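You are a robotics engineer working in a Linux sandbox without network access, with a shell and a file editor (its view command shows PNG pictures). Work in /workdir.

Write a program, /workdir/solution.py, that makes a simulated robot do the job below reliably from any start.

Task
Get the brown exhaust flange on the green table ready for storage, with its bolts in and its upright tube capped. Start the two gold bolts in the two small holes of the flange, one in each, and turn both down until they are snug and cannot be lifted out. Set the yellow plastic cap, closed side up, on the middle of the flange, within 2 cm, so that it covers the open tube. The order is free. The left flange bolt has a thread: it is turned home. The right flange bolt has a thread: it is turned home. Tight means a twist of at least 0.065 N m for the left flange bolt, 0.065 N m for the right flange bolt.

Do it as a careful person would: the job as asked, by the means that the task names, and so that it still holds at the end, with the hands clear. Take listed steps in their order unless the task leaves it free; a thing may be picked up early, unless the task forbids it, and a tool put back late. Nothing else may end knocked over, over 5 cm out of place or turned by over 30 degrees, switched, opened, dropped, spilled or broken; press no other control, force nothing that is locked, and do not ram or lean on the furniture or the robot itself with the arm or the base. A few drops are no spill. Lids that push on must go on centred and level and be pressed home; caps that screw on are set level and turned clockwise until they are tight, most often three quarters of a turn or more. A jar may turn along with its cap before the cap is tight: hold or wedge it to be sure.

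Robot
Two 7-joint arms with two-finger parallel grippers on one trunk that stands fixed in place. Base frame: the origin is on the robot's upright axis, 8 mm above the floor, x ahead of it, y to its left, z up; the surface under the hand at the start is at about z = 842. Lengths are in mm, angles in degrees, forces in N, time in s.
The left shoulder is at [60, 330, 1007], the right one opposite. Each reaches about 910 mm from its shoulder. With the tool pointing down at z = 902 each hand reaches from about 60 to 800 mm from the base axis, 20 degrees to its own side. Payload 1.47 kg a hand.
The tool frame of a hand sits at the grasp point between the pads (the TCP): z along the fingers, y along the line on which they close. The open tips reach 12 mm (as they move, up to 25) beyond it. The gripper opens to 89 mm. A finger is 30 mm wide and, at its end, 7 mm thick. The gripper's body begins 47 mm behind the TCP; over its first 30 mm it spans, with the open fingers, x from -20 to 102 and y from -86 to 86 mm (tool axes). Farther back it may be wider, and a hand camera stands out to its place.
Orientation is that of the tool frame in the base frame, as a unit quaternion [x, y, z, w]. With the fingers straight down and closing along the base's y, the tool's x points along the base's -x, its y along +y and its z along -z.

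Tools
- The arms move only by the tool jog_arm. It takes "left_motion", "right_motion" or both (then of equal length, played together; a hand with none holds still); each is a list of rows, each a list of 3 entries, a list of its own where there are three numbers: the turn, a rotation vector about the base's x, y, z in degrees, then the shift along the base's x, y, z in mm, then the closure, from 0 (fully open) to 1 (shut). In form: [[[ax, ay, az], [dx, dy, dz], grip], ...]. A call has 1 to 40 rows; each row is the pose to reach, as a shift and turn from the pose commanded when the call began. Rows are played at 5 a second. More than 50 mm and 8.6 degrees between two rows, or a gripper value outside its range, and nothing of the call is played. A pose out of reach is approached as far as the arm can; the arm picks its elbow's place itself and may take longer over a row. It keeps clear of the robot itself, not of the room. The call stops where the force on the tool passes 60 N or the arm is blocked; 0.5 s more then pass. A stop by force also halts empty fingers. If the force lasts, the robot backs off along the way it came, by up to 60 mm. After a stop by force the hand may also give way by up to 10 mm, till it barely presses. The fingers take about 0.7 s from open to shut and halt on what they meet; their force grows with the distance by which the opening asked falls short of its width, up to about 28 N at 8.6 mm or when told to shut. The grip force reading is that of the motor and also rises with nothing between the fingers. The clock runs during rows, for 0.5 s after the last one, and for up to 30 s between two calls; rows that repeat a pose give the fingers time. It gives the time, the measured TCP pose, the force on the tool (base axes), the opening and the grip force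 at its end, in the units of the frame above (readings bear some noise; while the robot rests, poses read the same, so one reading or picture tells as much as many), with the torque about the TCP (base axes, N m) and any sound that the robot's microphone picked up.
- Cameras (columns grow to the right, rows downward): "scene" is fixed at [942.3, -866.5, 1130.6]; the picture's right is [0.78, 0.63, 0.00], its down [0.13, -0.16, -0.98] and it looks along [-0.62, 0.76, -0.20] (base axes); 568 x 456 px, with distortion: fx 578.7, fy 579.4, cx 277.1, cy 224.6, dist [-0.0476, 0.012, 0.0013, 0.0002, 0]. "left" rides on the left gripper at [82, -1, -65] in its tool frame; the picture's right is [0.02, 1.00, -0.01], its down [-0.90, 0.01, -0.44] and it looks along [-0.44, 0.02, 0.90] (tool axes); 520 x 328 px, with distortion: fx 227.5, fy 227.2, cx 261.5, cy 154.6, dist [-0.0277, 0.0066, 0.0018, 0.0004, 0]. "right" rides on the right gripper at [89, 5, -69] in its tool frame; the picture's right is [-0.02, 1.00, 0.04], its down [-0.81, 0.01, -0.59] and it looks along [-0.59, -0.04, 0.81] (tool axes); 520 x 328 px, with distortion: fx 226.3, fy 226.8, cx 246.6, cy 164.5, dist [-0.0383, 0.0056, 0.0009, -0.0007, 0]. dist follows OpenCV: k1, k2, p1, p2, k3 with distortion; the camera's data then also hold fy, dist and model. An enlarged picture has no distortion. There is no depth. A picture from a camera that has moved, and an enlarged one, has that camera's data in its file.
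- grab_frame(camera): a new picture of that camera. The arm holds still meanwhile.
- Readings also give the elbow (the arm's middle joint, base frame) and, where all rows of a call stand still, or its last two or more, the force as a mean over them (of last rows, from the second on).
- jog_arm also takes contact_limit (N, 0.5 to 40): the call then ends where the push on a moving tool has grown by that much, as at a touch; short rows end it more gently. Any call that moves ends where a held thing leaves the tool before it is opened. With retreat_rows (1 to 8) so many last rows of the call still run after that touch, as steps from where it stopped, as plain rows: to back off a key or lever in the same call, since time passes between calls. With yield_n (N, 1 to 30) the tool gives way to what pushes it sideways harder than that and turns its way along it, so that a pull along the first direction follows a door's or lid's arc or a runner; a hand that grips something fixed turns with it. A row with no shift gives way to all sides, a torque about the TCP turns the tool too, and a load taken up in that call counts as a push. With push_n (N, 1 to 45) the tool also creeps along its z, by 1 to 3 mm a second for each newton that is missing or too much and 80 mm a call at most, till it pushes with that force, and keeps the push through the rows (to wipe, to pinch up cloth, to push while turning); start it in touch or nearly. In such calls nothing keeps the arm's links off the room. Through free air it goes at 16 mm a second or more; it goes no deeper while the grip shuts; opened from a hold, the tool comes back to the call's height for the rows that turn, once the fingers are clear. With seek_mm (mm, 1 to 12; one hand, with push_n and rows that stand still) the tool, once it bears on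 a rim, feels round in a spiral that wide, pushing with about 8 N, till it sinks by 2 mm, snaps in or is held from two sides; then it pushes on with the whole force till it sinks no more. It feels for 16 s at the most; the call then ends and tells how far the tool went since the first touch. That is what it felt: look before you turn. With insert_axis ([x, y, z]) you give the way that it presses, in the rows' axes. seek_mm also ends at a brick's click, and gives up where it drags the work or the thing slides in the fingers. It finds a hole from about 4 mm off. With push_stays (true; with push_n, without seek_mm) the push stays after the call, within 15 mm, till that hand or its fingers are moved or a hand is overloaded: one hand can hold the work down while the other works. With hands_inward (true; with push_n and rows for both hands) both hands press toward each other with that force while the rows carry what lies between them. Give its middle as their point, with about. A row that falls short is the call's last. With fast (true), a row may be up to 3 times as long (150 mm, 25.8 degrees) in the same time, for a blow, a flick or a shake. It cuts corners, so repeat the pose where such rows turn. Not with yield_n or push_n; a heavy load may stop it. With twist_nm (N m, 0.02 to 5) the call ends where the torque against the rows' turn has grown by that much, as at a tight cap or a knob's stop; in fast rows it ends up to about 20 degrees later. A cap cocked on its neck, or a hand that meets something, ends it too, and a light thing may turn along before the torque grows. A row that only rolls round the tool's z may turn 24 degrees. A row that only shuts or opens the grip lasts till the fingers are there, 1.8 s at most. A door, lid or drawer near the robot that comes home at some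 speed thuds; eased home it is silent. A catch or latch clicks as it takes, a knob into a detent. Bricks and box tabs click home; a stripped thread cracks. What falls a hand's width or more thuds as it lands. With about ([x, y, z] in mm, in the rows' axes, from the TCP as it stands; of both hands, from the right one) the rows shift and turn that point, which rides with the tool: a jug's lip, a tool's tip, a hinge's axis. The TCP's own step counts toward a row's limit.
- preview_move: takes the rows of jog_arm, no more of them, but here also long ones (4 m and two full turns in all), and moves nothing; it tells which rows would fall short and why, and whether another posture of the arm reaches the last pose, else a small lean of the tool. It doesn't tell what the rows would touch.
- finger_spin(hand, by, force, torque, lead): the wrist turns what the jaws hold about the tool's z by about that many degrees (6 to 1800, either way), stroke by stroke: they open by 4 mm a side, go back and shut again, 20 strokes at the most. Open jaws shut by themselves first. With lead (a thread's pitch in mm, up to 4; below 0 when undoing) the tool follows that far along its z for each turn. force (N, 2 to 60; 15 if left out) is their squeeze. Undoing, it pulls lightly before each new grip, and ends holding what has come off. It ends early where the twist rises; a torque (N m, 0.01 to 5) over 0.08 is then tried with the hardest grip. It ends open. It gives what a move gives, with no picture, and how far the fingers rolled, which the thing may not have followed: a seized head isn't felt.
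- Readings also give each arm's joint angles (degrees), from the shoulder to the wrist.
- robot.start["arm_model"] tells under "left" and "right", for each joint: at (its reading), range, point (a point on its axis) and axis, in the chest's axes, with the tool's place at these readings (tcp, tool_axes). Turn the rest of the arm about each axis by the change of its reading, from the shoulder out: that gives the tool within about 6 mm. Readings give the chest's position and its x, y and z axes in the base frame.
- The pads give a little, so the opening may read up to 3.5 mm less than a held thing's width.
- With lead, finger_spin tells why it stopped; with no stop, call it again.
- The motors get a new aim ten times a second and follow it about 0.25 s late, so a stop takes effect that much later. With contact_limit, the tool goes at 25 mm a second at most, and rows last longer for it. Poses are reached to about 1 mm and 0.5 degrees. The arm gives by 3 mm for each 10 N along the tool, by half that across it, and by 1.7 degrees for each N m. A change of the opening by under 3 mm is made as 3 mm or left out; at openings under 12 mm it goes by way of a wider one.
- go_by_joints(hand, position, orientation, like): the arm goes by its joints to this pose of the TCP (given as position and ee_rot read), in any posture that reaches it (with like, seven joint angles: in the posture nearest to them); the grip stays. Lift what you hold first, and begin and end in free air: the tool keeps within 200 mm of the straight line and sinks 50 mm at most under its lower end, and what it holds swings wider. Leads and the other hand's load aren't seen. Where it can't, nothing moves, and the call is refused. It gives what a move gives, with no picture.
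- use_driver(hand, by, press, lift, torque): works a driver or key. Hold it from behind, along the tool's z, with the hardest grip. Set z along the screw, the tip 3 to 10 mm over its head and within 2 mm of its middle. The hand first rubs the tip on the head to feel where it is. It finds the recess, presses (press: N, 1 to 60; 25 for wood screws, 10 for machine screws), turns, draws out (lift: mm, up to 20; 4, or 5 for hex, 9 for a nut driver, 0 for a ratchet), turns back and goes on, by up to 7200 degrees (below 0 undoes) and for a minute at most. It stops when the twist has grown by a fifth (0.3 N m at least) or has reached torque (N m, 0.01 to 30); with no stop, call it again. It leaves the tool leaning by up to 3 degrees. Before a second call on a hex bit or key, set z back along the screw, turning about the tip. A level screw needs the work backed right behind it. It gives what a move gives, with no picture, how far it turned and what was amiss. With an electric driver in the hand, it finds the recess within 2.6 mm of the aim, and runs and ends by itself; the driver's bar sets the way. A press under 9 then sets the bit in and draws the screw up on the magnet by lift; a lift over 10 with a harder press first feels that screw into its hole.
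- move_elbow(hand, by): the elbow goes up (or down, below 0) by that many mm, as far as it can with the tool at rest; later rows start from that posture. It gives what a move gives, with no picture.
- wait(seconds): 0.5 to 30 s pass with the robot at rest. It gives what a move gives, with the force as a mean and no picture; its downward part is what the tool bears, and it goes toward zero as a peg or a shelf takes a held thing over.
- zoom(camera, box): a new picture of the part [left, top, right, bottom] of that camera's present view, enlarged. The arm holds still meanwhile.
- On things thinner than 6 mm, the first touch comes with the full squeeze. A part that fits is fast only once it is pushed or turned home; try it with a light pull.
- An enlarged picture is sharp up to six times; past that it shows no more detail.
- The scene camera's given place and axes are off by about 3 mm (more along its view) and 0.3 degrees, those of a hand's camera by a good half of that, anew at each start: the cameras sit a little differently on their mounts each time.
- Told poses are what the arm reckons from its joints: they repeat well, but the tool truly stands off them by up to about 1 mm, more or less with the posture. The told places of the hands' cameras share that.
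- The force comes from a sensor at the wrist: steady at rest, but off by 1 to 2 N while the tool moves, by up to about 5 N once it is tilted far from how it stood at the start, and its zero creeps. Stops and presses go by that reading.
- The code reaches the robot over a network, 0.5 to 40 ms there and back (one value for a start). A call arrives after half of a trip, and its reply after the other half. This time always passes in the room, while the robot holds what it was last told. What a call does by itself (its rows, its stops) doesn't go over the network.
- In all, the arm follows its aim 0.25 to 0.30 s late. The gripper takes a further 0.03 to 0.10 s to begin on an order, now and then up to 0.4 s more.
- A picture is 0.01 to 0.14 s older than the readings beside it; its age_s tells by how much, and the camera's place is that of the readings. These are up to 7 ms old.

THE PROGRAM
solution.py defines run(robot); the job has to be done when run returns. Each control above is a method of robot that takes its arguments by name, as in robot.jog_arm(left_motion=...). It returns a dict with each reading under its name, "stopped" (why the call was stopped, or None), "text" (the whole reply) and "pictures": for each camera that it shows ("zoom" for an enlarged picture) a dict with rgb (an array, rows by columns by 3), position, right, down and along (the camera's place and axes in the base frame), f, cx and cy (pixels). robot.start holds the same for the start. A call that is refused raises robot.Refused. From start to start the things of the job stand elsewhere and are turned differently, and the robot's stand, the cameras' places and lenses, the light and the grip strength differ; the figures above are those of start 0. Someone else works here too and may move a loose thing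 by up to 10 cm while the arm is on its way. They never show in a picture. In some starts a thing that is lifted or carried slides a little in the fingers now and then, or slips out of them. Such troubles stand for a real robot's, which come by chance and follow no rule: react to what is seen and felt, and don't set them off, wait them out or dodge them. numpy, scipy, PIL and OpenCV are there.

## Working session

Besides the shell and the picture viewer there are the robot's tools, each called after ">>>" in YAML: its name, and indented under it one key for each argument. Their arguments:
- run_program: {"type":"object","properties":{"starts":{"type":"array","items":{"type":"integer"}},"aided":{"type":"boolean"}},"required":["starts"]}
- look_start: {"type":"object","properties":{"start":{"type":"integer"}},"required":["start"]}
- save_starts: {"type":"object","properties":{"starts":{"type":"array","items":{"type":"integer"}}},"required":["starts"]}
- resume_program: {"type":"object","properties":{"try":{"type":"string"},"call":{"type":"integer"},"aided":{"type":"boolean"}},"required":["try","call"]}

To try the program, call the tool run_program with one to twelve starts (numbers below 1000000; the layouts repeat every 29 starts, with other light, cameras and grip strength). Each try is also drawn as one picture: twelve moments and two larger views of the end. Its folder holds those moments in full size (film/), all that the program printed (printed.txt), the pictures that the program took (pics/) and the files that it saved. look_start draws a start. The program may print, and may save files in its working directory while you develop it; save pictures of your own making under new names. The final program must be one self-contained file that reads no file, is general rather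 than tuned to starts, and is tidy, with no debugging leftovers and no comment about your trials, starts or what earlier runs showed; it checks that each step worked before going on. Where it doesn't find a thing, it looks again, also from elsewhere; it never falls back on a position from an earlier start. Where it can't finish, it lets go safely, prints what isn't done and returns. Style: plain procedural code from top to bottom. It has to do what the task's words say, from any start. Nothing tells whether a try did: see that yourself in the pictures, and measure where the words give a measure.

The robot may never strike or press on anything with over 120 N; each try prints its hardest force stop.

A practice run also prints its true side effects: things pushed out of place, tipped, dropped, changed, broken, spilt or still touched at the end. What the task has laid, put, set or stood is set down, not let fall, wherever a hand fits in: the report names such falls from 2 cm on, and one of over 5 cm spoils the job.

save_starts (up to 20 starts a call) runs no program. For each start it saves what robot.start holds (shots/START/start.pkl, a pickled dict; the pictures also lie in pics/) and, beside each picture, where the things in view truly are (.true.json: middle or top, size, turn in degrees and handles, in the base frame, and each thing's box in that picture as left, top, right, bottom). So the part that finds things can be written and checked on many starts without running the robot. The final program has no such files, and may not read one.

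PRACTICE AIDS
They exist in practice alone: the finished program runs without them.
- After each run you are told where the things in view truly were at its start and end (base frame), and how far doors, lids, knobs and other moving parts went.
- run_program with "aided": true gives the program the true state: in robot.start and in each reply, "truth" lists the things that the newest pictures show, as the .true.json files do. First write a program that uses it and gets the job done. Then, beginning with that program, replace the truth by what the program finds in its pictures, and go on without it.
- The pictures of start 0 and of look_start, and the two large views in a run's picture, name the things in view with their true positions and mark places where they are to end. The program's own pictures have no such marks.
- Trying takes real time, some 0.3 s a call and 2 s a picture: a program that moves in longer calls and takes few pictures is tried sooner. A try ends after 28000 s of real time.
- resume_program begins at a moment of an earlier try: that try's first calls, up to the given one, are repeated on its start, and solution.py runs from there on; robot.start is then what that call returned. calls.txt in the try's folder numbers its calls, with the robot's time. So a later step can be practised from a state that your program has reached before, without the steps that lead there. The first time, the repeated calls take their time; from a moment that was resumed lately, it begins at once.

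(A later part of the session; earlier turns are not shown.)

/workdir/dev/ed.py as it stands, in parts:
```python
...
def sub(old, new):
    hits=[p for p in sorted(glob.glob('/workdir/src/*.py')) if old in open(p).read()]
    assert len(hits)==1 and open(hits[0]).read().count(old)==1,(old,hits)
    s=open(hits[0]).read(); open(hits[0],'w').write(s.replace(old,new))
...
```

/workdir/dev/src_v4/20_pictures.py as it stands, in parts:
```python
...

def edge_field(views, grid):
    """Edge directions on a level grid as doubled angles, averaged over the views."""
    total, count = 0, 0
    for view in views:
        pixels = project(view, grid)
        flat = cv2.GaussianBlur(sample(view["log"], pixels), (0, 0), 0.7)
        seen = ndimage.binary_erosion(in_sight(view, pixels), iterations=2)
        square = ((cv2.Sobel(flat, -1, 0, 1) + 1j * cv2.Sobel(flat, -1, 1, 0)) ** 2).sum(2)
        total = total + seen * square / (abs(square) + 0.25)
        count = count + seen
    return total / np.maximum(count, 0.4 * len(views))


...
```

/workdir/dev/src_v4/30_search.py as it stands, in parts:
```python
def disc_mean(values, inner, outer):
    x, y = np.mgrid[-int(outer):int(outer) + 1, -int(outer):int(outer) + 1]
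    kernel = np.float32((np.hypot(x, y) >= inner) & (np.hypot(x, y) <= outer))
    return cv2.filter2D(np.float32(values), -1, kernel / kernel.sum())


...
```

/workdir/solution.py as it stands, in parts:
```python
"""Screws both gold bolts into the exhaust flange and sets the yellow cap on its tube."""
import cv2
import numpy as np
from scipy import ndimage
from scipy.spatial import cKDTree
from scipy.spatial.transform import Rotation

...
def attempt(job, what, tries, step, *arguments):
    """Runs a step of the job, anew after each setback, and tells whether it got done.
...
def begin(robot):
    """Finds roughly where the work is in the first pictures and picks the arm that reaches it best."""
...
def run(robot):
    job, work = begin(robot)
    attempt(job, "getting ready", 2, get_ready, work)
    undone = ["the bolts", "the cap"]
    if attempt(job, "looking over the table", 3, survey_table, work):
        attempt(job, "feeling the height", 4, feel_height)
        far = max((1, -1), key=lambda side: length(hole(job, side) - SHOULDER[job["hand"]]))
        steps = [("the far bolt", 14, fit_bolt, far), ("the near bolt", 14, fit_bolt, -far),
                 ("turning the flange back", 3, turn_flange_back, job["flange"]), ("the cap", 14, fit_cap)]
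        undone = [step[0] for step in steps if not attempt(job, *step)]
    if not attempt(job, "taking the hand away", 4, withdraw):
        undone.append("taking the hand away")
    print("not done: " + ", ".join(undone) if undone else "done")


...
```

```bash
cd /workdir/dev; python3 - <<'E'
from ed import *
sub('''        attempt(job, "feeling the height", 4, feel_height)
''','''        if not attempt(job, "feeling the height", 4, feel_height):
            print("going by the heights that the camera gives")
''')
sub('''    attempt(job, "getting ready", 2, get_ready, work)
    undone = ["the bolts", "the cap"]
    if attempt(job, "looking over the table", 3, survey_table, work):
''','''    undone = ["the bolts", "the cap"]
    if not attempt(job, "getting ready", 2, get_ready, work):
        print("going on with the arms as they stand")
    if attempt(job, "looking over the table", 3, survey_table, work):
''')
sub('''def disc_mean(values''','''# ---------------------------------------------------------------- finding things

def disc_mean(values''')
s=open('/workdir/src/20_pictures.py').read()
i=s.index('def edge_field(')
t=open('/workdir/src/30_search.py').read()
head='# ---------------------------------------------------------------- finding things\n\n'
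open('/workdir/src/20_pictures.py','w').write(s[:i])
open('/workdir/src/30_search.py','w').write(head+s[i:]+t.replace(head,''))
sub('''"""Screws both gold bolts into the exhaust flange and sets the yellow cap on its tube."""
''','''"""Screws both gold bolts into the exhaust flange and sets the yellow cap on its tube.

One arm does the work. Its camera finds each part by fitting the part's shape to the
edges in the pictures. All that is known is kept in the dict job, which begin() sets up.
"""
''')
E
sh build.sh final; cd ..; python3 - <<'E'
import ast,re,collections
s=open('solution.py').read(); t=ast.parse(s)
names=collections.Counter(n.id for n in ast.walk(t) if isinstance(n,ast.Name) and isinstance(n.ctx,ast.Load))
for n in t.body:
    if isinstance(n,ast.FunctionDef):
        if not names[n.name]: print('unused fn',n.name)
        loads={x.id for x in ast.walk(n) if isinstance(x,ast.Name) and isinstance(x.ctx,ast.Load)}
        for x in ast.walk(n):
            if isinstance(x,ast.Name) and isinstance(x.ctx,ast.Store) and x.id not in loads and x.id!='_': print('unused var',n.name,x.id)
            if isinstance(x,ast.arg) and x.arg not in loads: print('unused arg',n.name,x.arg)
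    elif isinstance(n,ast.Assign):
        for x in ast.walk(n):
            if isinstance(x,ast.Name) and isinstance(x.ctx,ast.Store) and not names[x.id]: print('unused const',x.id)
import builtins
defined={x.id for x in ast.walk(t) if isinstance(x,ast.Name) and isinstance(x.ctx,ast.Store)}|{x.arg for x in ast.walk(t) if isinstance(x,ast.arg)}|{x.name for x in ast.walk(t) if isinstance(x,ast.FunctionDef)}|set(dir(builtins))|{'cv2','np','ndimage','cKDTree','Rotation'}
print('undefined',set(names)-defined)
L=s.split('\n'); print(len(L),'lines; >120:',[(i+1,len(l)) for i,l in enumerate(L) if len(l)>120])
print(re.findall(r'truth|open\(|pickle|_log|TEST',s), '\n\n\n\n' in s)
E
grep -n "#" solution.py | grep -v "# -----" | cut -c1-140
```

```text
unused fn run
undefined {'setback'}
1693 lines; >120: [(170, 121), (410, 130), (449, 122), (500, 132), (627, 122), (676, 123), (754, 123), (791, 122), (933, 125), (985, 121), (999, 121), (1007, 121), (1035, 123), (1107, 122), (1118, 123), (1148, 123), (1427, 131), (1658, 121)]
[] False
14:# Nominal sizes of the parts in mm. Each part's origin is the middle of its foot.
20:LOW_THINGS = 37.0       # other small things on the table are no taller than this
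21:NOMINAL_TABLE = 847.0   # only where the search for the table's height begins
26:FOLDED = 490.0          # with this much reach to spare the elbow is near its stop
27:HIGH = 210.0            # with the TCP this far above the table the hand clears everything on it
28:CARRY = 8.0             # a load travels this far above what lies under it
29:GIVE = 0.3              # mm that the arm yields for each newton along the tool
30:SNUG, FIRM = 0.09, 0.14  # N m: safely over what the task calls tight, and the thread's very end
31:FLANGE_SLACK = 40       # the flange may be slid this far and still count as in its place
32:FLANGE_TWIST = 18       # a flange that has turned by more degrees than this is turned back
513:# A stance is [x, y, z, yaw, lean]: the TCP, the way the hand's camera faces, and the
514:# hand's lean about its closing line, which stays level. A lean over 0 raises the camera.
799:# The loose parts: the height of the middle, the radius of the rim there, the radius
800:# that looks yellow, and the tilt at which the part lies on its side.
1136:HEAD_GRIP = COLLAR_TOP + GRIP_OVER_COLLAR + tip_reach(HEAD_WIDTH)   # the TCP over the tip of a held bolt
1137:REGRIP_WIDTH = 25.0     # passes the corners of a bolt's head and still misses the tube
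1138:OPEN_BY = 16.0          # how much wider than a part the fingers stand on their way to it and from it
```

```bash
cd /workdir && wc -l solution.py && awk 'length>120 {print FILENAME": "FNR": "length}' src/*.py && cat dev/build.sh
```

```text
1692 solution.py
src/20_pictures.py: 8: 121
src/30_search.py: 86: 130
src/30_search.py: 125: 122
src/30_search.py: 176: 132
src/40_motion.py: 116: 122
src/40_motion.py: 165: 123
src/40_motion.py: 243: 123
src/40_motion.py: 280: 122
src/50_looking.py: 137: 125
src/50_looking.py: 189: 121
src/50_looking.py: 203: 121
src/50_looking.py: 211: 121
src/50_looking.py: 239: 123
src/50_looking.py: 311: 122
src/50_looking.py: 322: 123
src/60_job.py: 16: 123
src/60_job.py: 295: 131
src/60_job.py: 526: 121
cd /workdir; cat src/*.py > dev/lib.py
if [ "$1" = final ]; then cp dev/lib.py solution.py; else cat dev/lib.py $1 dev/debug.py > solution.py; fi
python3 -c "import solution"; rm -rf __pycache__
```

```bash
cd /workdir && sed -n 1,520p solution.py
```

```text
"""Screws both gold bolts into the exhaust flange and sets the yellow cap on its tube.

One arm does the work. Its camera finds each part by fitting the part's shape to the
edges in the pictures. All that is known is kept in the dict job, which begin() sets up.
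"""
import cv2
import numpy as np
from scipy import ndimage
from scipy.spatial import cKDTree
from scipy.spatial.transform import Rotation

UP = np.array([0.0, 0.0, 1.0])

# Nominal sizes of the parts in mm. Each part's origin is the middle of its foot.
PLATE_TOP, TUBE_TOP, TUBE_RADIUS, HOLE_OFFSET = 20.0, 55.0, 25.5, 57.0
SHANK_LENGTH, COLLAR_TOP, BOLT_LENGTH = 15.0, 18.0, 31.0
COLLAR_RADIUS, HEAD_WIDTH, PITCH = 11.8, 17.0, 1.5
CAP_RADIUS, CAP_HEIGHT = 26.6, 16.0
DECK_HALF, DECK_TOP = np.array([200.0, 85.0]), 109.0
LOW_THINGS = 37.0       # other small things on the table are no taller than this
NOMINAL_TABLE = 847.0   # only where the search for the table's height begins

SHOULDER = {"left": np.array([60.0, 330.0, 1007.0]), "right": np.array([60.0, -330.0, 1007.0])}
UPPER_ARM, FOREARM, WRIST_OFFSET, WRIST_TO_TCP = 298.0, 351.0, 76.0, 247.0
FULL_WIDTH, PAD_HALF = 88.8, 15.0
FOLDED = 490.0          # with this much reach to spare the elbow is near its stop
HIGH = 210.0            # with the TCP this far above the table the hand clears everything on it
CARRY = 8.0             # a load travels this far above what lies under it
GIVE = 0.3              # mm that the arm yields for each newton along the tool
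SNUG, FIRM = 0.09, 0.14  # N m: safely over what the task calls tight, and the thread's very end
FLANGE_SLACK = 40       # the flange may be slid this far and still count as in its place
FLANGE_TWIST = 18       # a flange that has turned by more degrees than this is turned back


# ---------------------------------------------------------------- geometry

def turn(axis, degrees):
    return Rotation.from_euler(axis, degrees, degrees=True).as_matrix()


def turn_by(vector):
    return Rotation.from_rotvec(vector, degrees=True).as_matrix()


def direction(degrees):
    return turn("z", degrees)[:, 0]


def bearing(vector):
    return np.degrees(np.arctan2(vector[1], vector[0]))


def wrap(degrees, period=360):
    return (degrees + period / 2) % period - period / 2


def length(vectors):
    return np.linalg.norm(vectors, axis=-1)


def unit(vectors):
    return vectors / np.maximum(length(vectors), 1e-9)[..., None]


def place(pose, points):
    """Takes points from the frame of a pose (rotation, position) to the base frame."""
    return np.asarray(points, float) @ pose[0].T + pose[1]


def unplace(pose, points):
    return (np.asarray(points, float) - pose[1]) @ pose[0]


def compose(outer, inner):
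    return outer[0] @ inner[0], place(outer, inner[1])


def relative(outer, pose):
    return outer[0].T @ pose[0], unplace(outer, pose[1])


def ring(radius, z, corners=32, x=0.0):
    angles = np.arange(corners) * 2 * np.pi / corners
    return np.stack([x + radius * np.cos(angles), radius * np.sin(angles), np.full(corners, z)], 1)


def oblong(x0, x1, y0, y1, z):
    return np.array([[x0, y0, z], [x1, y0, z], [x1, y1, z], [x0, y1, z]], float)


def plate_outline(z):
    points = np.vstack([ring(46, z), ring(20, z, x=HOLE_OFFSET), ring(20, z, x=-HOLE_OFFSET)])
    return points[cv2.convexHull(points[:, :2].astype(np.float32), returnPoints=False)[:, 0]]


def make_shape(solids, marks, spacing):
    """Samples the edges of convex solids (lower and upper outline) and of outlines drawn on them.

    The upright edges of a round solid carry the normals of their two faces: they
    show only where one face is turned to the eye and the other away from it.
    """
    planes, lines, sharp = [], [], np.zeros((2, 3))
    for lower, upper in solids:
        sides = unit(np.cross(np.roll(lower, -1, 0) - lower, upper - lower))
        normals = np.vstack([sides, -UP, UP])
        planes.append((normals, (normals * np.vstack([lower, lower[0], upper[0]])).sum(1)))
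        for i in range(len(lower)):
            lines.append((lower[i], upper[i], sharp if len(lower) <= 6 else sides[[i - 1, i]]))
    for outline in [outline for solid in solids for outline in solid] + marks:
        lines += [(a, b, sharp) for a, b in zip(outline, np.roll(outline, -1, 0))]
    samples = []
    for a, b, faces in lines:
        count = max(1, round(length(b - a) / spacing))
        samples += [(a + (b - a) * (i + 0.5) / count, unit(b - a), *faces) for i in range(count)]
    samples = np.unique(np.round(samples, 4), axis=0)
    return {"solids": [np.vstack(solid) for solid in solids], "planes": planes,
            "points": samples[:, 0], "tangents": samples[:, 1], "faces": samples[:, 2:]}


def hidden(shape, eye, points):
    """Tells which points the shape hides from the eye, all in the shape's frame."""
    result = np.zeros(len(points), bool)
    for normals, offsets in shape["planes"]:
        slope = (points - eye) @ normals.T
        crossing = (offsets - 0.15 - normals @ eye) / np.where(slope == 0, 1e-9, slope)
        enter = np.where(slope < 0, crossing, 0).max(1).clip(0, None)
        result |= enter < np.where(slope >= 0, crossing, 1).min(1).clip(None, 1)
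    return result


FLANGE = make_shape(
    [(plate_outline(0.5), plate_outline(PLATE_TOP)),
     (ring(TUBE_RADIUS + 4.5, PLATE_TOP), ring(TUBE_RADIUS, PLATE_TOP + 5.5)),
     (ring(TUBE_RADIUS, PLATE_TOP + 5.5), ring(TUBE_RADIUS, TUBE_TOP))],
    [ring(21.8, TUBE_TOP, 48), ring(4.7, PLATE_TOP, 24, HOLE_OFFSET), ring(4.7, PLATE_TOP, 24, -HOLE_OFFSET)], 5)
BOLT = make_shape(
    [(ring(4.7, 0.3, 14), ring(4.7, SHANK_LENGTH, 14)),
     (ring(COLLAR_RADIUS, SHANK_LENGTH), ring(COLLAR_RADIUS, COLLAR_TOP)),
     (ring(9.8, COLLAR_TOP + 1, 6), ring(9.8, BOLT_LENGTH - 1.2, 6)),
     (ring(9.8, BOLT_LENGTH - 1.2, 6), ring(8.65, BOLT_LENGTH, 6))], [], 1.6)
CAP = make_shape([(ring(CAP_RADIUS, 0, 48), ring(CAP_RADIUS, CAP_HEIGHT, 48))], [], 4)
CYLINDER_HEAD = make_shape(
    [tuple(oblong(-DECK_HALF[0], DECK_HALF[0], -DECK_HALF[1], DECK_HALF[1], z) for z in (0, DECK_TOP))], [], 8)


def tip_reach(width):
    """How far the fingertips stand out beyond the TCP; they swing on 55 mm links."""
    return np.sqrt(55.0 ** 2 - (width / 2 - 9) ** 2) - 30


def hand_solids(width):
    """Fingers, links, body, the box on its back and the wrist, in the tool frame."""
    tip, half = tip_reach(width), width / 2
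    solids = [(oblong(-39, 39, -50, 50, -150), oblong(-24, 24, -53, 53, -42)),
              (oblong(-58, -30, -20, 20, -117), oblong(-58, -30, -20, 20, -76)),
              (ring(47, -300, 12), ring(47, -150, 12))]
    for x, thick, back, front in ((15.5, 7, tip - 40, tip), (11, 12.5, tip - 55, tip - 7), (16, 43, -80, tip - 48)):
        for y0, y1 in ((half, half + thick), (-half - thick, -half)):
            solids.append((oblong(-x, x, y0, y1, back), oblong(-x, x, y0, y1, front)))
    return solids


# ---------------------------------------------------------------- pictures

def make_view(picture, tool=None, width=None):
    """Prepares a picture; one from a hand's camera comes with that hand's pose and opening."""
    rgb = np.asarray(picture["rgb"])
    distortion = picture.get("dist")
    view = {"rgb": rgb, "log": cv2.GaussianBlur(np.log(rgb.astype(np.float32) + 12), (0, 0), 0.8),
            "told": (np.stack([picture[axis] for axis in ("right", "down", "along")], 1), np.array(picture["position"])),
            "focal": np.array([picture["f"], picture.get("fy") or picture["f"]]),
            "centre": np.array([picture["cx"], picture["cy"]]),
            "dist": np.zeros(5) if distortion is None else np.array(distortion),
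            "tool": tool, "clear": np.ones(rgb.shape[:2], np.float32)}
    view["pose"] = view["told"]
    if tool is not None:
        rows, columns = np.mgrid[2:rgb.shape[0]:4, 2:rgb.shape[1]:4]
        eye = view["pose"][1]
        far = eye + 300 * rays(view, np.stack([columns.ravel(), rows.ravel()], 1))
        covered = hidden(make_shape(hand_solids(width), [], 500), unplace(tool, eye), unplace(tool, far))
        covered = ndimage.binary_dilation(covered.reshape(rows.shape), iterations=2)
        view["clear"] = cv2.resize(np.float32(~covered), rgb.shape[1::-1], interpolation=cv2.INTER_NEAREST)
    return view


def corrected(view, mount_error):
    """The view with a hand camera's shift and turn on its mount allowed for."""
    if view["tool"] is None:
        return view
    return dict(view, pose=(view["told"][0] @ turn_by(mount_error[3:]), place(view["told"], mount_error[:3])))


def project(view, points):
    seen = unplace(view["pose"], points)
    depth = np.maximum(seen[..., 2], 0.3 * length(seen))
    x, y = seen[..., 0] / depth, seen[..., 1] / depth
    k1, k2, p1, p2 = view["dist"][:4]
    r2 = x * x + y * y
    gain = 1 + k1 * r2 + k2 * r2 * r2
    bent = np.stack([x * gain + 2 * p1 * x * y + p2 * (r2 + 2 * x * x),
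                     y * gain + 2 * p2 * x * y + p1 * (r2 + 2 * y * y)], -1)
    return np.where(seen[..., 2:] > 0, bent * view["focal"] + view["centre"], -99)


def rays(view, pixels):
    flat = ((np.asarray(pixels, float) - view["centre"]) / view["focal"]).reshape(-1, 1, 2)
    flat = cv2.undistortPoints(flat, np.eye(3), view["dist"])[:, 0]
    return unit(np.c_[flat, np.ones(len(flat))]) @ view["pose"][0].T


def on_level(view, pixels, z):
    lines, eye = rays(view, pixels), view["pose"][1]
    return eye + lines * (z - eye[2]) / np.minimum(lines[:, 2:], -1e-3)


def pixels_per_mm(view, point):
    return view["focal"][0] / max(unplace(view["pose"], point)[2], 1.0)


def sample(image, pixels):
    pixels = np.asarray(pixels, np.float32)
    values = cv2.remap(image, pixels.reshape(len(pixels), -1, 2), None, cv2.INTER_LINEAR, None, cv2.BORDER_REPLICATE)
    return values.reshape(pixels.shape[:-1] + image.shape[2:])


def in_sight(view, pixels):
    inside = ((pixels > 2) & (pixels < np.array(view["clear"].shape[::-1]) - 3)).all(-1)
    return inside & (sample(view["clear"], pixels) > 0.99)


def level_grid(middle, half, cell, z):
    """Points of a level square, indexed by x and then y."""
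    steps = np.arange(-half, half + 1, cell)
    x, y = np.meshgrid(middle[0] + steps, middle[1] + steps, indexing="ij")
    return np.dstack([x, y, np.full_like(x, z)])


def yellowness(view):
    red, green, blue = np.moveaxis(view["log"], 2, 0)
    return (red + green) / 2 - blue


# ---------------------------------------------------------------- fitting shapes to edges

def visible_edges(view, shape, pose):
    """The shape's edge points that the view shows, their pixels and their normals in the picture."""
    eye = unplace(pose, view["pose"][1])
    facing = np.einsum("nfk,nk->nf", shape["faces"], eye - shape["points"])
    shown = (facing.prod(1) <= 0) & ~hidden(shape, eye, shape["points"])
    pixels = project(view, place(pose, shape["points"]))
    along = unit(project(view, place(pose, shape["points"] + 0.05 * shape["tangents"])) - pixels)
    shown &= in_sight(view, pixels)
    return shape["points"][shown], pixels[shown], along[shown, ::-1] * [1, -1]


def edge_strength(view, pixels, normals, offsets):
    """Contrast across each edge point, less that along it, at offsets along its normal."""
    spots = pixels[:, None] + normals[:, None] * offsets[:, None]
    across, along = (length(sample(view["log"], spots + step[:, None]) - sample(view["log"], spots - step[:, None]))
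                     for step in (normals, normals[:, ::-1] * [1, -1]))
    return np.maximum(across - along, 0)


def edge_support(view, shape, pose):
    """From 0 to 1, how much of the shape's edges the view bears out."""
    _, pixels, normals = visible_edges(view, shape, pose)
    if len(pixels) < min(0.15 * len(shape["points"]), 25):
        return 0.0
    slack = max(1.0, 0.25 * pixels_per_mm(view, pose[1]))
    return float(np.tanh(edge_strength(view, pixels, normals, np.linspace(-slack, slack, 5)).max(1) / 0.12).mean())


def match_edges(view, shape, pose, reach):
    """Pairs the shape's edge points with picture edges within reach mm."""
    points, pixels, normals = visible_edges(view, shape, pose)
    if not len(points):
        return points, pixels, normals, np.zeros(0)
    scale = pixels_per_mm(view, pose[1])
    span = reach * scale + 1.5
    offsets = np.linspace(-span, span, 41)
    strength = edge_strength(view, pixels, normals, offsets)
    peaks = strength >= ndimage.maximum_filter1d(strength, 2 * int(20 / span) + 3, axis=1)
    best = (peaks * np.tanh(strength / 0.3) * np.exp(-(offsets / span) ** 2)).argmax(1)
    weights = np.tanh(strength[np.arange(len(best)), best] / 0.12) * (best > 0) * (best < 40)
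    return points, pixels + normals * offsets[best, None], normals, weights / (0.2 * span)


def fit_shape(views, shape, pose, freedom, reaches, mount_error=None):
    """Fits a pose to the edges in the views, and with mount_error the hand camera's mount too.

    freedom holds the expected error of the shift along the base axes, of the turn about
    them and of the size; 0 fixes it. A size goes into the pose's rotation as a factor.
    """
    spread = np.r_[freedom, np.zeros(6) if mount_error is None else [2, 2, 3, 0.2, 0.2, 0.2]]
    free = np.flatnonzero(spread)

    def unpack(steps):
        change = np.zeros(13)
        change[free] = steps * spread[free]
        fitted = ((1 + change[6]) * turn_by(change[3:6]) @ pose[0], pose[1] + change[:3])
        if mount_error is None:
            return fitted, views, None
        return fitted, [corrected(view, mount_error + change[7:]) for view in views], mount_error + change[7:]

    def misses(steps, matches):
        fitted, cameras, _ = unpack(steps)
        return np.concatenate([((project(view, place(fitted, points)) - targets) * normals).sum(1) * weights
                               for view, (points, targets, normals, weights) in zip(cameras, matches)])

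    steps, identity = np.zeros(len(free)), np.eye(len(free))
    for reach in reaches:
        fitted, cameras, _ = unpack(steps)
        matches = [match_edges(view, shape, fitted, reach) for view in cameras]
        miss = misses(steps, matches)
        slopes = np.stack([misses(steps + 0.01 * nudge, matches) - miss for nudge in identity], 1) / 0.01
        change = np.zeros(len(free))
        for softness in (9, 4, 2, 1, 1):
            trusted = slopes.T * 0.2 / (1 + (miss + slopes @ change) ** 2 / softness)
            change = -np.linalg.solve(trusted @ slopes + identity, trusted @ miss + steps)
        steps += change
    fitted, _, mount_error = unpack(steps)
    return fitted if mount_error is None else (fitted, mount_error)


# ---------------------------------------------------------------- finding things

def edge_field(views, grid):
    """Edge directions on a level grid as doubled angles, averaged over the views."""
    total, count = 0, 0
    for view in views:
        pixels = project(view, grid)
        flat = cv2.GaussianBlur(sample(view["log"], pixels), (0, 0), 0.7)
        seen = ndimage.binary_erosion(in_sight(view, pixels), iterations=2)
        square = ((cv2.Sobel(flat, -1, 0, 1) + 1j * cv2.Sobel(flat, -1, 1, 0)) ** 2).sum(2)
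        total = total + seen * square / (abs(square) + 0.25)
        count = count + seen
    return total / np.maximum(count, 0.4 * len(views))


def outline_response(field, outlines, cell):
    """How well the edge field follows the outlines when they are laid round each of its cells."""
    marks = make_shape([], outlines, cell)
    half = int(abs(marks["points"][:, :2]).max() / cell) + 2
    kernel = np.zeros((2 * half + 1, 2 * half + 1), complex)
    cells = np.round(marks["points"][:, :2] / cell).astype(int) + half
    np.add.at(kernel, tuple(cells.T), -(marks["tangents"] @ [1, 1j, 0]) ** 2 / len(cells))
    return sum(cv2.filter2D(np.float32(part(field)), -1, np.float32(part(kernel)), borderType=cv2.BORDER_CONSTANT)
               for part in (np.real, np.imag))


def search_flange(views, middle, half, table_heights):
    """The likeliest pose of the flange round middle, and its score."""
    best, cell = (None, -np.inf), 3
    outlines = [plate_outline(0), ring(4.7, 0, 16, HOLE_OFFSET), ring(4.7, 0, 16, -HOLE_OFFSET)]
    for table in table_heights:
        grid = level_grid(middle, half, cell, table)
        plate = edge_field(views, grid + PLATE_TOP * UP)
        tube = outline_response(edge_field(views, grid + TUBE_TOP * UP), [ring(22, 0)], cell)
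        for yaw in range(0, 180, 6):
            score = 0.7 * outline_response(plate, [line @ turn("z", yaw).T for line in outlines], cell) + 0.3 * tube
            spot = np.unravel_index(score.argmax(), score.shape)
            if score[spot] > best[1]:
                best = ((turn("z", yaw), grid[spot]), float(score[spot]))
    return best


def disc_mean(values, inner, outer):
    x, y = np.mgrid[-int(outer):int(outer) + 1, -int(outer):int(outer) + 1]
    kernel = np.float32((np.hypot(x, y) >= inner) & (np.hypot(x, y) <= outer))
    return cv2.filter2D(np.float32(values), -1, kernel / kernel.sum())


def search_yellow(views, middle, half, z, radius):
    """Spots of that radius at level z that are yellower than all round them, the strongest first."""
    cell = 2
    grid = level_grid(middle, half, cell, z)
    around = np.round(ring((radius + 16) / cell, 0, 12)[:, :2]).astype(int)
    total, count = 0, 0
    for view in views:
        pixels = project(view, grid)
        yellow, colour = sample(yellowness(view), pixels), sample(view["log"], pixels)
        pure = yellow - np.maximum(abs(colour[..., 0] - colour[..., 1] - 0.2) - 0.25, 0) * 2
        beside = np.sort([np.roll(yellow, tuple(shift), (0, 1)) for shift in around], 0)[-4]
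        seen = disc_mean(in_sight(view, pixels), 0, radius / cell) > 0.9
        total = total + seen * np.clip(disc_mean(pure, 0, 0.85 * radius / cell) - beside, 0, None)
        count = count + seen
    score = total / np.maximum(count, min(2, len(views)))
    peaks = np.argwhere((score == ndimage.maximum_filter(score, int(2 * radius / cell) + 1)) & (score > 0.1))
    return sorted(((grid[tuple(peak)], float(score[tuple(peak)])) for peak in peaks), key=lambda spot: -spot[1])


def search_cylinder_head(views, middle, table):
    """Finds the cylinder head by its deck: an oblong whose marks coincide in all views at that height."""
    cell = 3
    grid = level_grid(middle, 690, cell, table + DECK_TOP)
    total, squares, count = 0, 0, 0
    for view in views:
        pixels = project(view, grid)
        flat = sample(view["log"].mean(2), pixels)
        seen = ndimage.binary_erosion(in_sight(view, pixels), iterations=2) & (length(grid - view["pose"][1]) < 520)
        marks = seen * np.tanh((cv2.GaussianBlur(flat, (0, 0), 0.7) - cv2.GaussianBlur(flat, (0, 0), 2)) / 0.05)
        total, squares, count = total + marks, squares + marks ** 2, count + seen
    agreement = disc_mean(total ** 2 - squares, 0, 4) / (disc_mean((squares + 0.03 * count) * (count - 1), 0, 4) + 0.3)
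    evidence = np.float32(np.clip(agreement, 0, 0.7) - 0.25 * (count > 1))
    field = edge_field(views, grid)
    best = (None, 0.0)
    for yaw in range(0, 180, 3):
        corners = oblong(-DECK_HALF[0], DECK_HALF[0], -DECK_HALF[1], DECK_HALF[1], 0) @ turn("z", yaw).T
        half = int(length(DECK_HALF) / cell) + 1
        kernel = cv2.fillConvexPoly(np.zeros((2 * half + 1,) * 2, np.float32), np.int32(corners[:, 1::-1] / cell + half + 0.5), 1)
        score = cv2.filter2D(evidence, -1, kernel / kernel.sum()) + outline_response(field, [corners], cell)
        spot = np.unravel_index(score.argmax(), score.shape)
        if score[spot] > best[1]:
            best = ((turn("z", yaw), grid[spot] - DECK_TOP * UP), float(score[spot]))
    return best


def search_table_edge(views, middle):
    """The table's near edge, as a pose on it whose x points inward: the longest straight line before middle."""
    cell = 3
    grid = level_grid(middle, 450, cell, middle[2])
    near = length(grid - middle) < 450
    field, offsets = edge_field(views, grid)[near], grid[near] - middle
    best = (None, -np.inf)
    for yaw in bearing(middle) + np.arange(-75, 75, 0.5):
        before = np.int32((-offsets @ direction(yaw)).clip(0, None) / cell)
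        score = ndimage.uniform_filter1d(np.bincount(before, (field * np.exp(-2j * np.radians(yaw))).real), 2)
        score[:int(TUBE_RADIUS / cell)] = 0
        if score.max() > best[1]:
            best = ((turn("z", yaw), middle - score.argmax() * cell * direction(yaw)), score.max())
    return best[0]


def silhouette(view, shape, pose):
    mask = np.zeros(view["clear"].shape, np.uint8)
    for corners in shape["solids"]:
        if unplace(view["pose"], place(pose, corners))[:, 2].min() > 0:
            cv2.fillConvexPoly(mask, cv2.convexHull(np.int32(project(view, place(pose, corners)) * 8)), 1, shift=3)
    return mask > 0


def search_clutter(view, known, table):
    """Where the sharp edges of things other than the known ones (shape and pose) fall on the table."""
    scale = view["focal"][0] / (view["pose"][1][2] - table)
    covered = np.any([silhouette(view, *thing) for thing in known], 0)
    sharp = np.hypot(*(length(slope) for slope in np.gradient(view["log"], axis=(0, 1)))) > 0.11
    sharp &= (view["clear"] > 0) & ~ndimage.binary_dilation(covered, np.ones((3, 3)), int(2 * scale + 3))
    labels, _ = ndimage.label(ndimage.binary_dilation(sharp, iterations=2))
    long = [False] + [max(side.stop - side.start for side in box) > 7 * scale + 6 for box in ndimage.find_objects(labels)]
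    pixels = np.argwhere(sharp & np.array(long)[labels])[:, ::-1]
    return on_level(view, pixels, table) if len(pixels) else np.zeros((0, 3))


def search_bare_table(views, middle, clutter):
    """Points of the table that no edge parts from middle, and how far the nearest edge is from each."""
    grid = level_grid(middle, 330, 10, middle[2])
    space = clutter.query(grid[..., :2])[0]
    seen = np.any([in_sight(view, project(view, grid)) for view in views], 0)
    patches, _ = ndimage.label(seen & (space > 22))
    if not patches.any():
        return []
    own = patches == patches[patches > 0][length(grid - middle)[patches > 0].argmin()]
    return list(zip(grid[own], space[own]))


def yellow_patch(view, spot, radius):
    """The pixels of the yellow or golden thing of about that radius at the spot."""
    yellow = yellowness(view)
    apart = length(np.moveaxis(np.indices(yellow.shape)[::-1], 0, 2) - project(view, spot)) / pixels_per_mm(view, spot)
    core, beside = apart < 0.7 * radius, (abs(apart - radius - 16) < 4) & (view["clear"] > 0)
    if not core.any() or not beside.any():
        return np.zeros(yellow.shape, bool)
    own = np.median(yellow[core])
    level = max(0.4 * own + 0.6 * np.percentile(yellow[beside], 65), own - 0.8)
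    labels, _ = ndimage.label(ndimage.binary_opening((yellow > level) & (yellow < own + 0.5) & (apart < radius + 16)))
    return ndimage.binary_fill_holes(labels == 1 + np.bincount(labels[core], minlength=2)[1:].argmax())


def overlap(view, shape, pose, patch):
    drawn, clear = silhouette(view, shape, pose), view["clear"] > 0
    return (drawn & patch & clear).sum() / max(((drawn | patch) & clear).sum(), 1)


def middle_pixel(patch):
    return np.argwhere(patch).mean(0)[::-1] if patch.any() else np.zeros(2)


def match_patches(sights, shape, poses, freedom):
    """Slides each pose onto the patches (view and pixels), fits the likeliest and gives the best with its score."""
    def slid(pose):
        view, patch = sights[0]
        level = place(pose, shape["points"].mean(0))[2]
        here, there = on_level(view, [middle_pixel(silhouette(view, shape, pose)), middle_pixel(patch)], level)
        return pose[0], pose[1] + there - here

    def cover(pose):
        return np.mean([overlap(view, shape, pose, patch) for view, patch in sights])

    views = [view for view, _ in sights]
    fits = [fit_shape(views, shape, pose, freedom, [2, 1.5, 1, 0.6, 0.3, 0.2]) for pose in sorted(map(slid, poses), key=cover)[-8:]]
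    scores = [(cover(pose) + np.mean([edge_support(view, shape, pose) for view in views])) / 2 for pose in fits]
    return max(zip(fits, scores), key=lambda fit: fit[1])


def crossing(sights):
    """The point nearest to the lines of sight through the middles of the patches."""
    lines = [rays(view, [middle_pixel(patch)])[0] for view, patch in sights]
    across = [np.eye(3) - np.outer(line, line) for line in lines]
    return np.linalg.pinv(sum(across)) @ sum(plane @ view["pose"][1] for plane, (view, _) in zip(across, sights))


# ---------------------------------------------------------------- planning
# A stance is [x, y, z, yaw, lean]: the TCP, the way the hand's camera faces, and the
# hand's lean about its closing line, which stays level. A lean over 0 raises the camera.

def stance_pose(stance):
    return turn("ZY", [stance[3], stance[4] + 180]), np.array(stance[:3], float)


def shifted(stance, shift):
```

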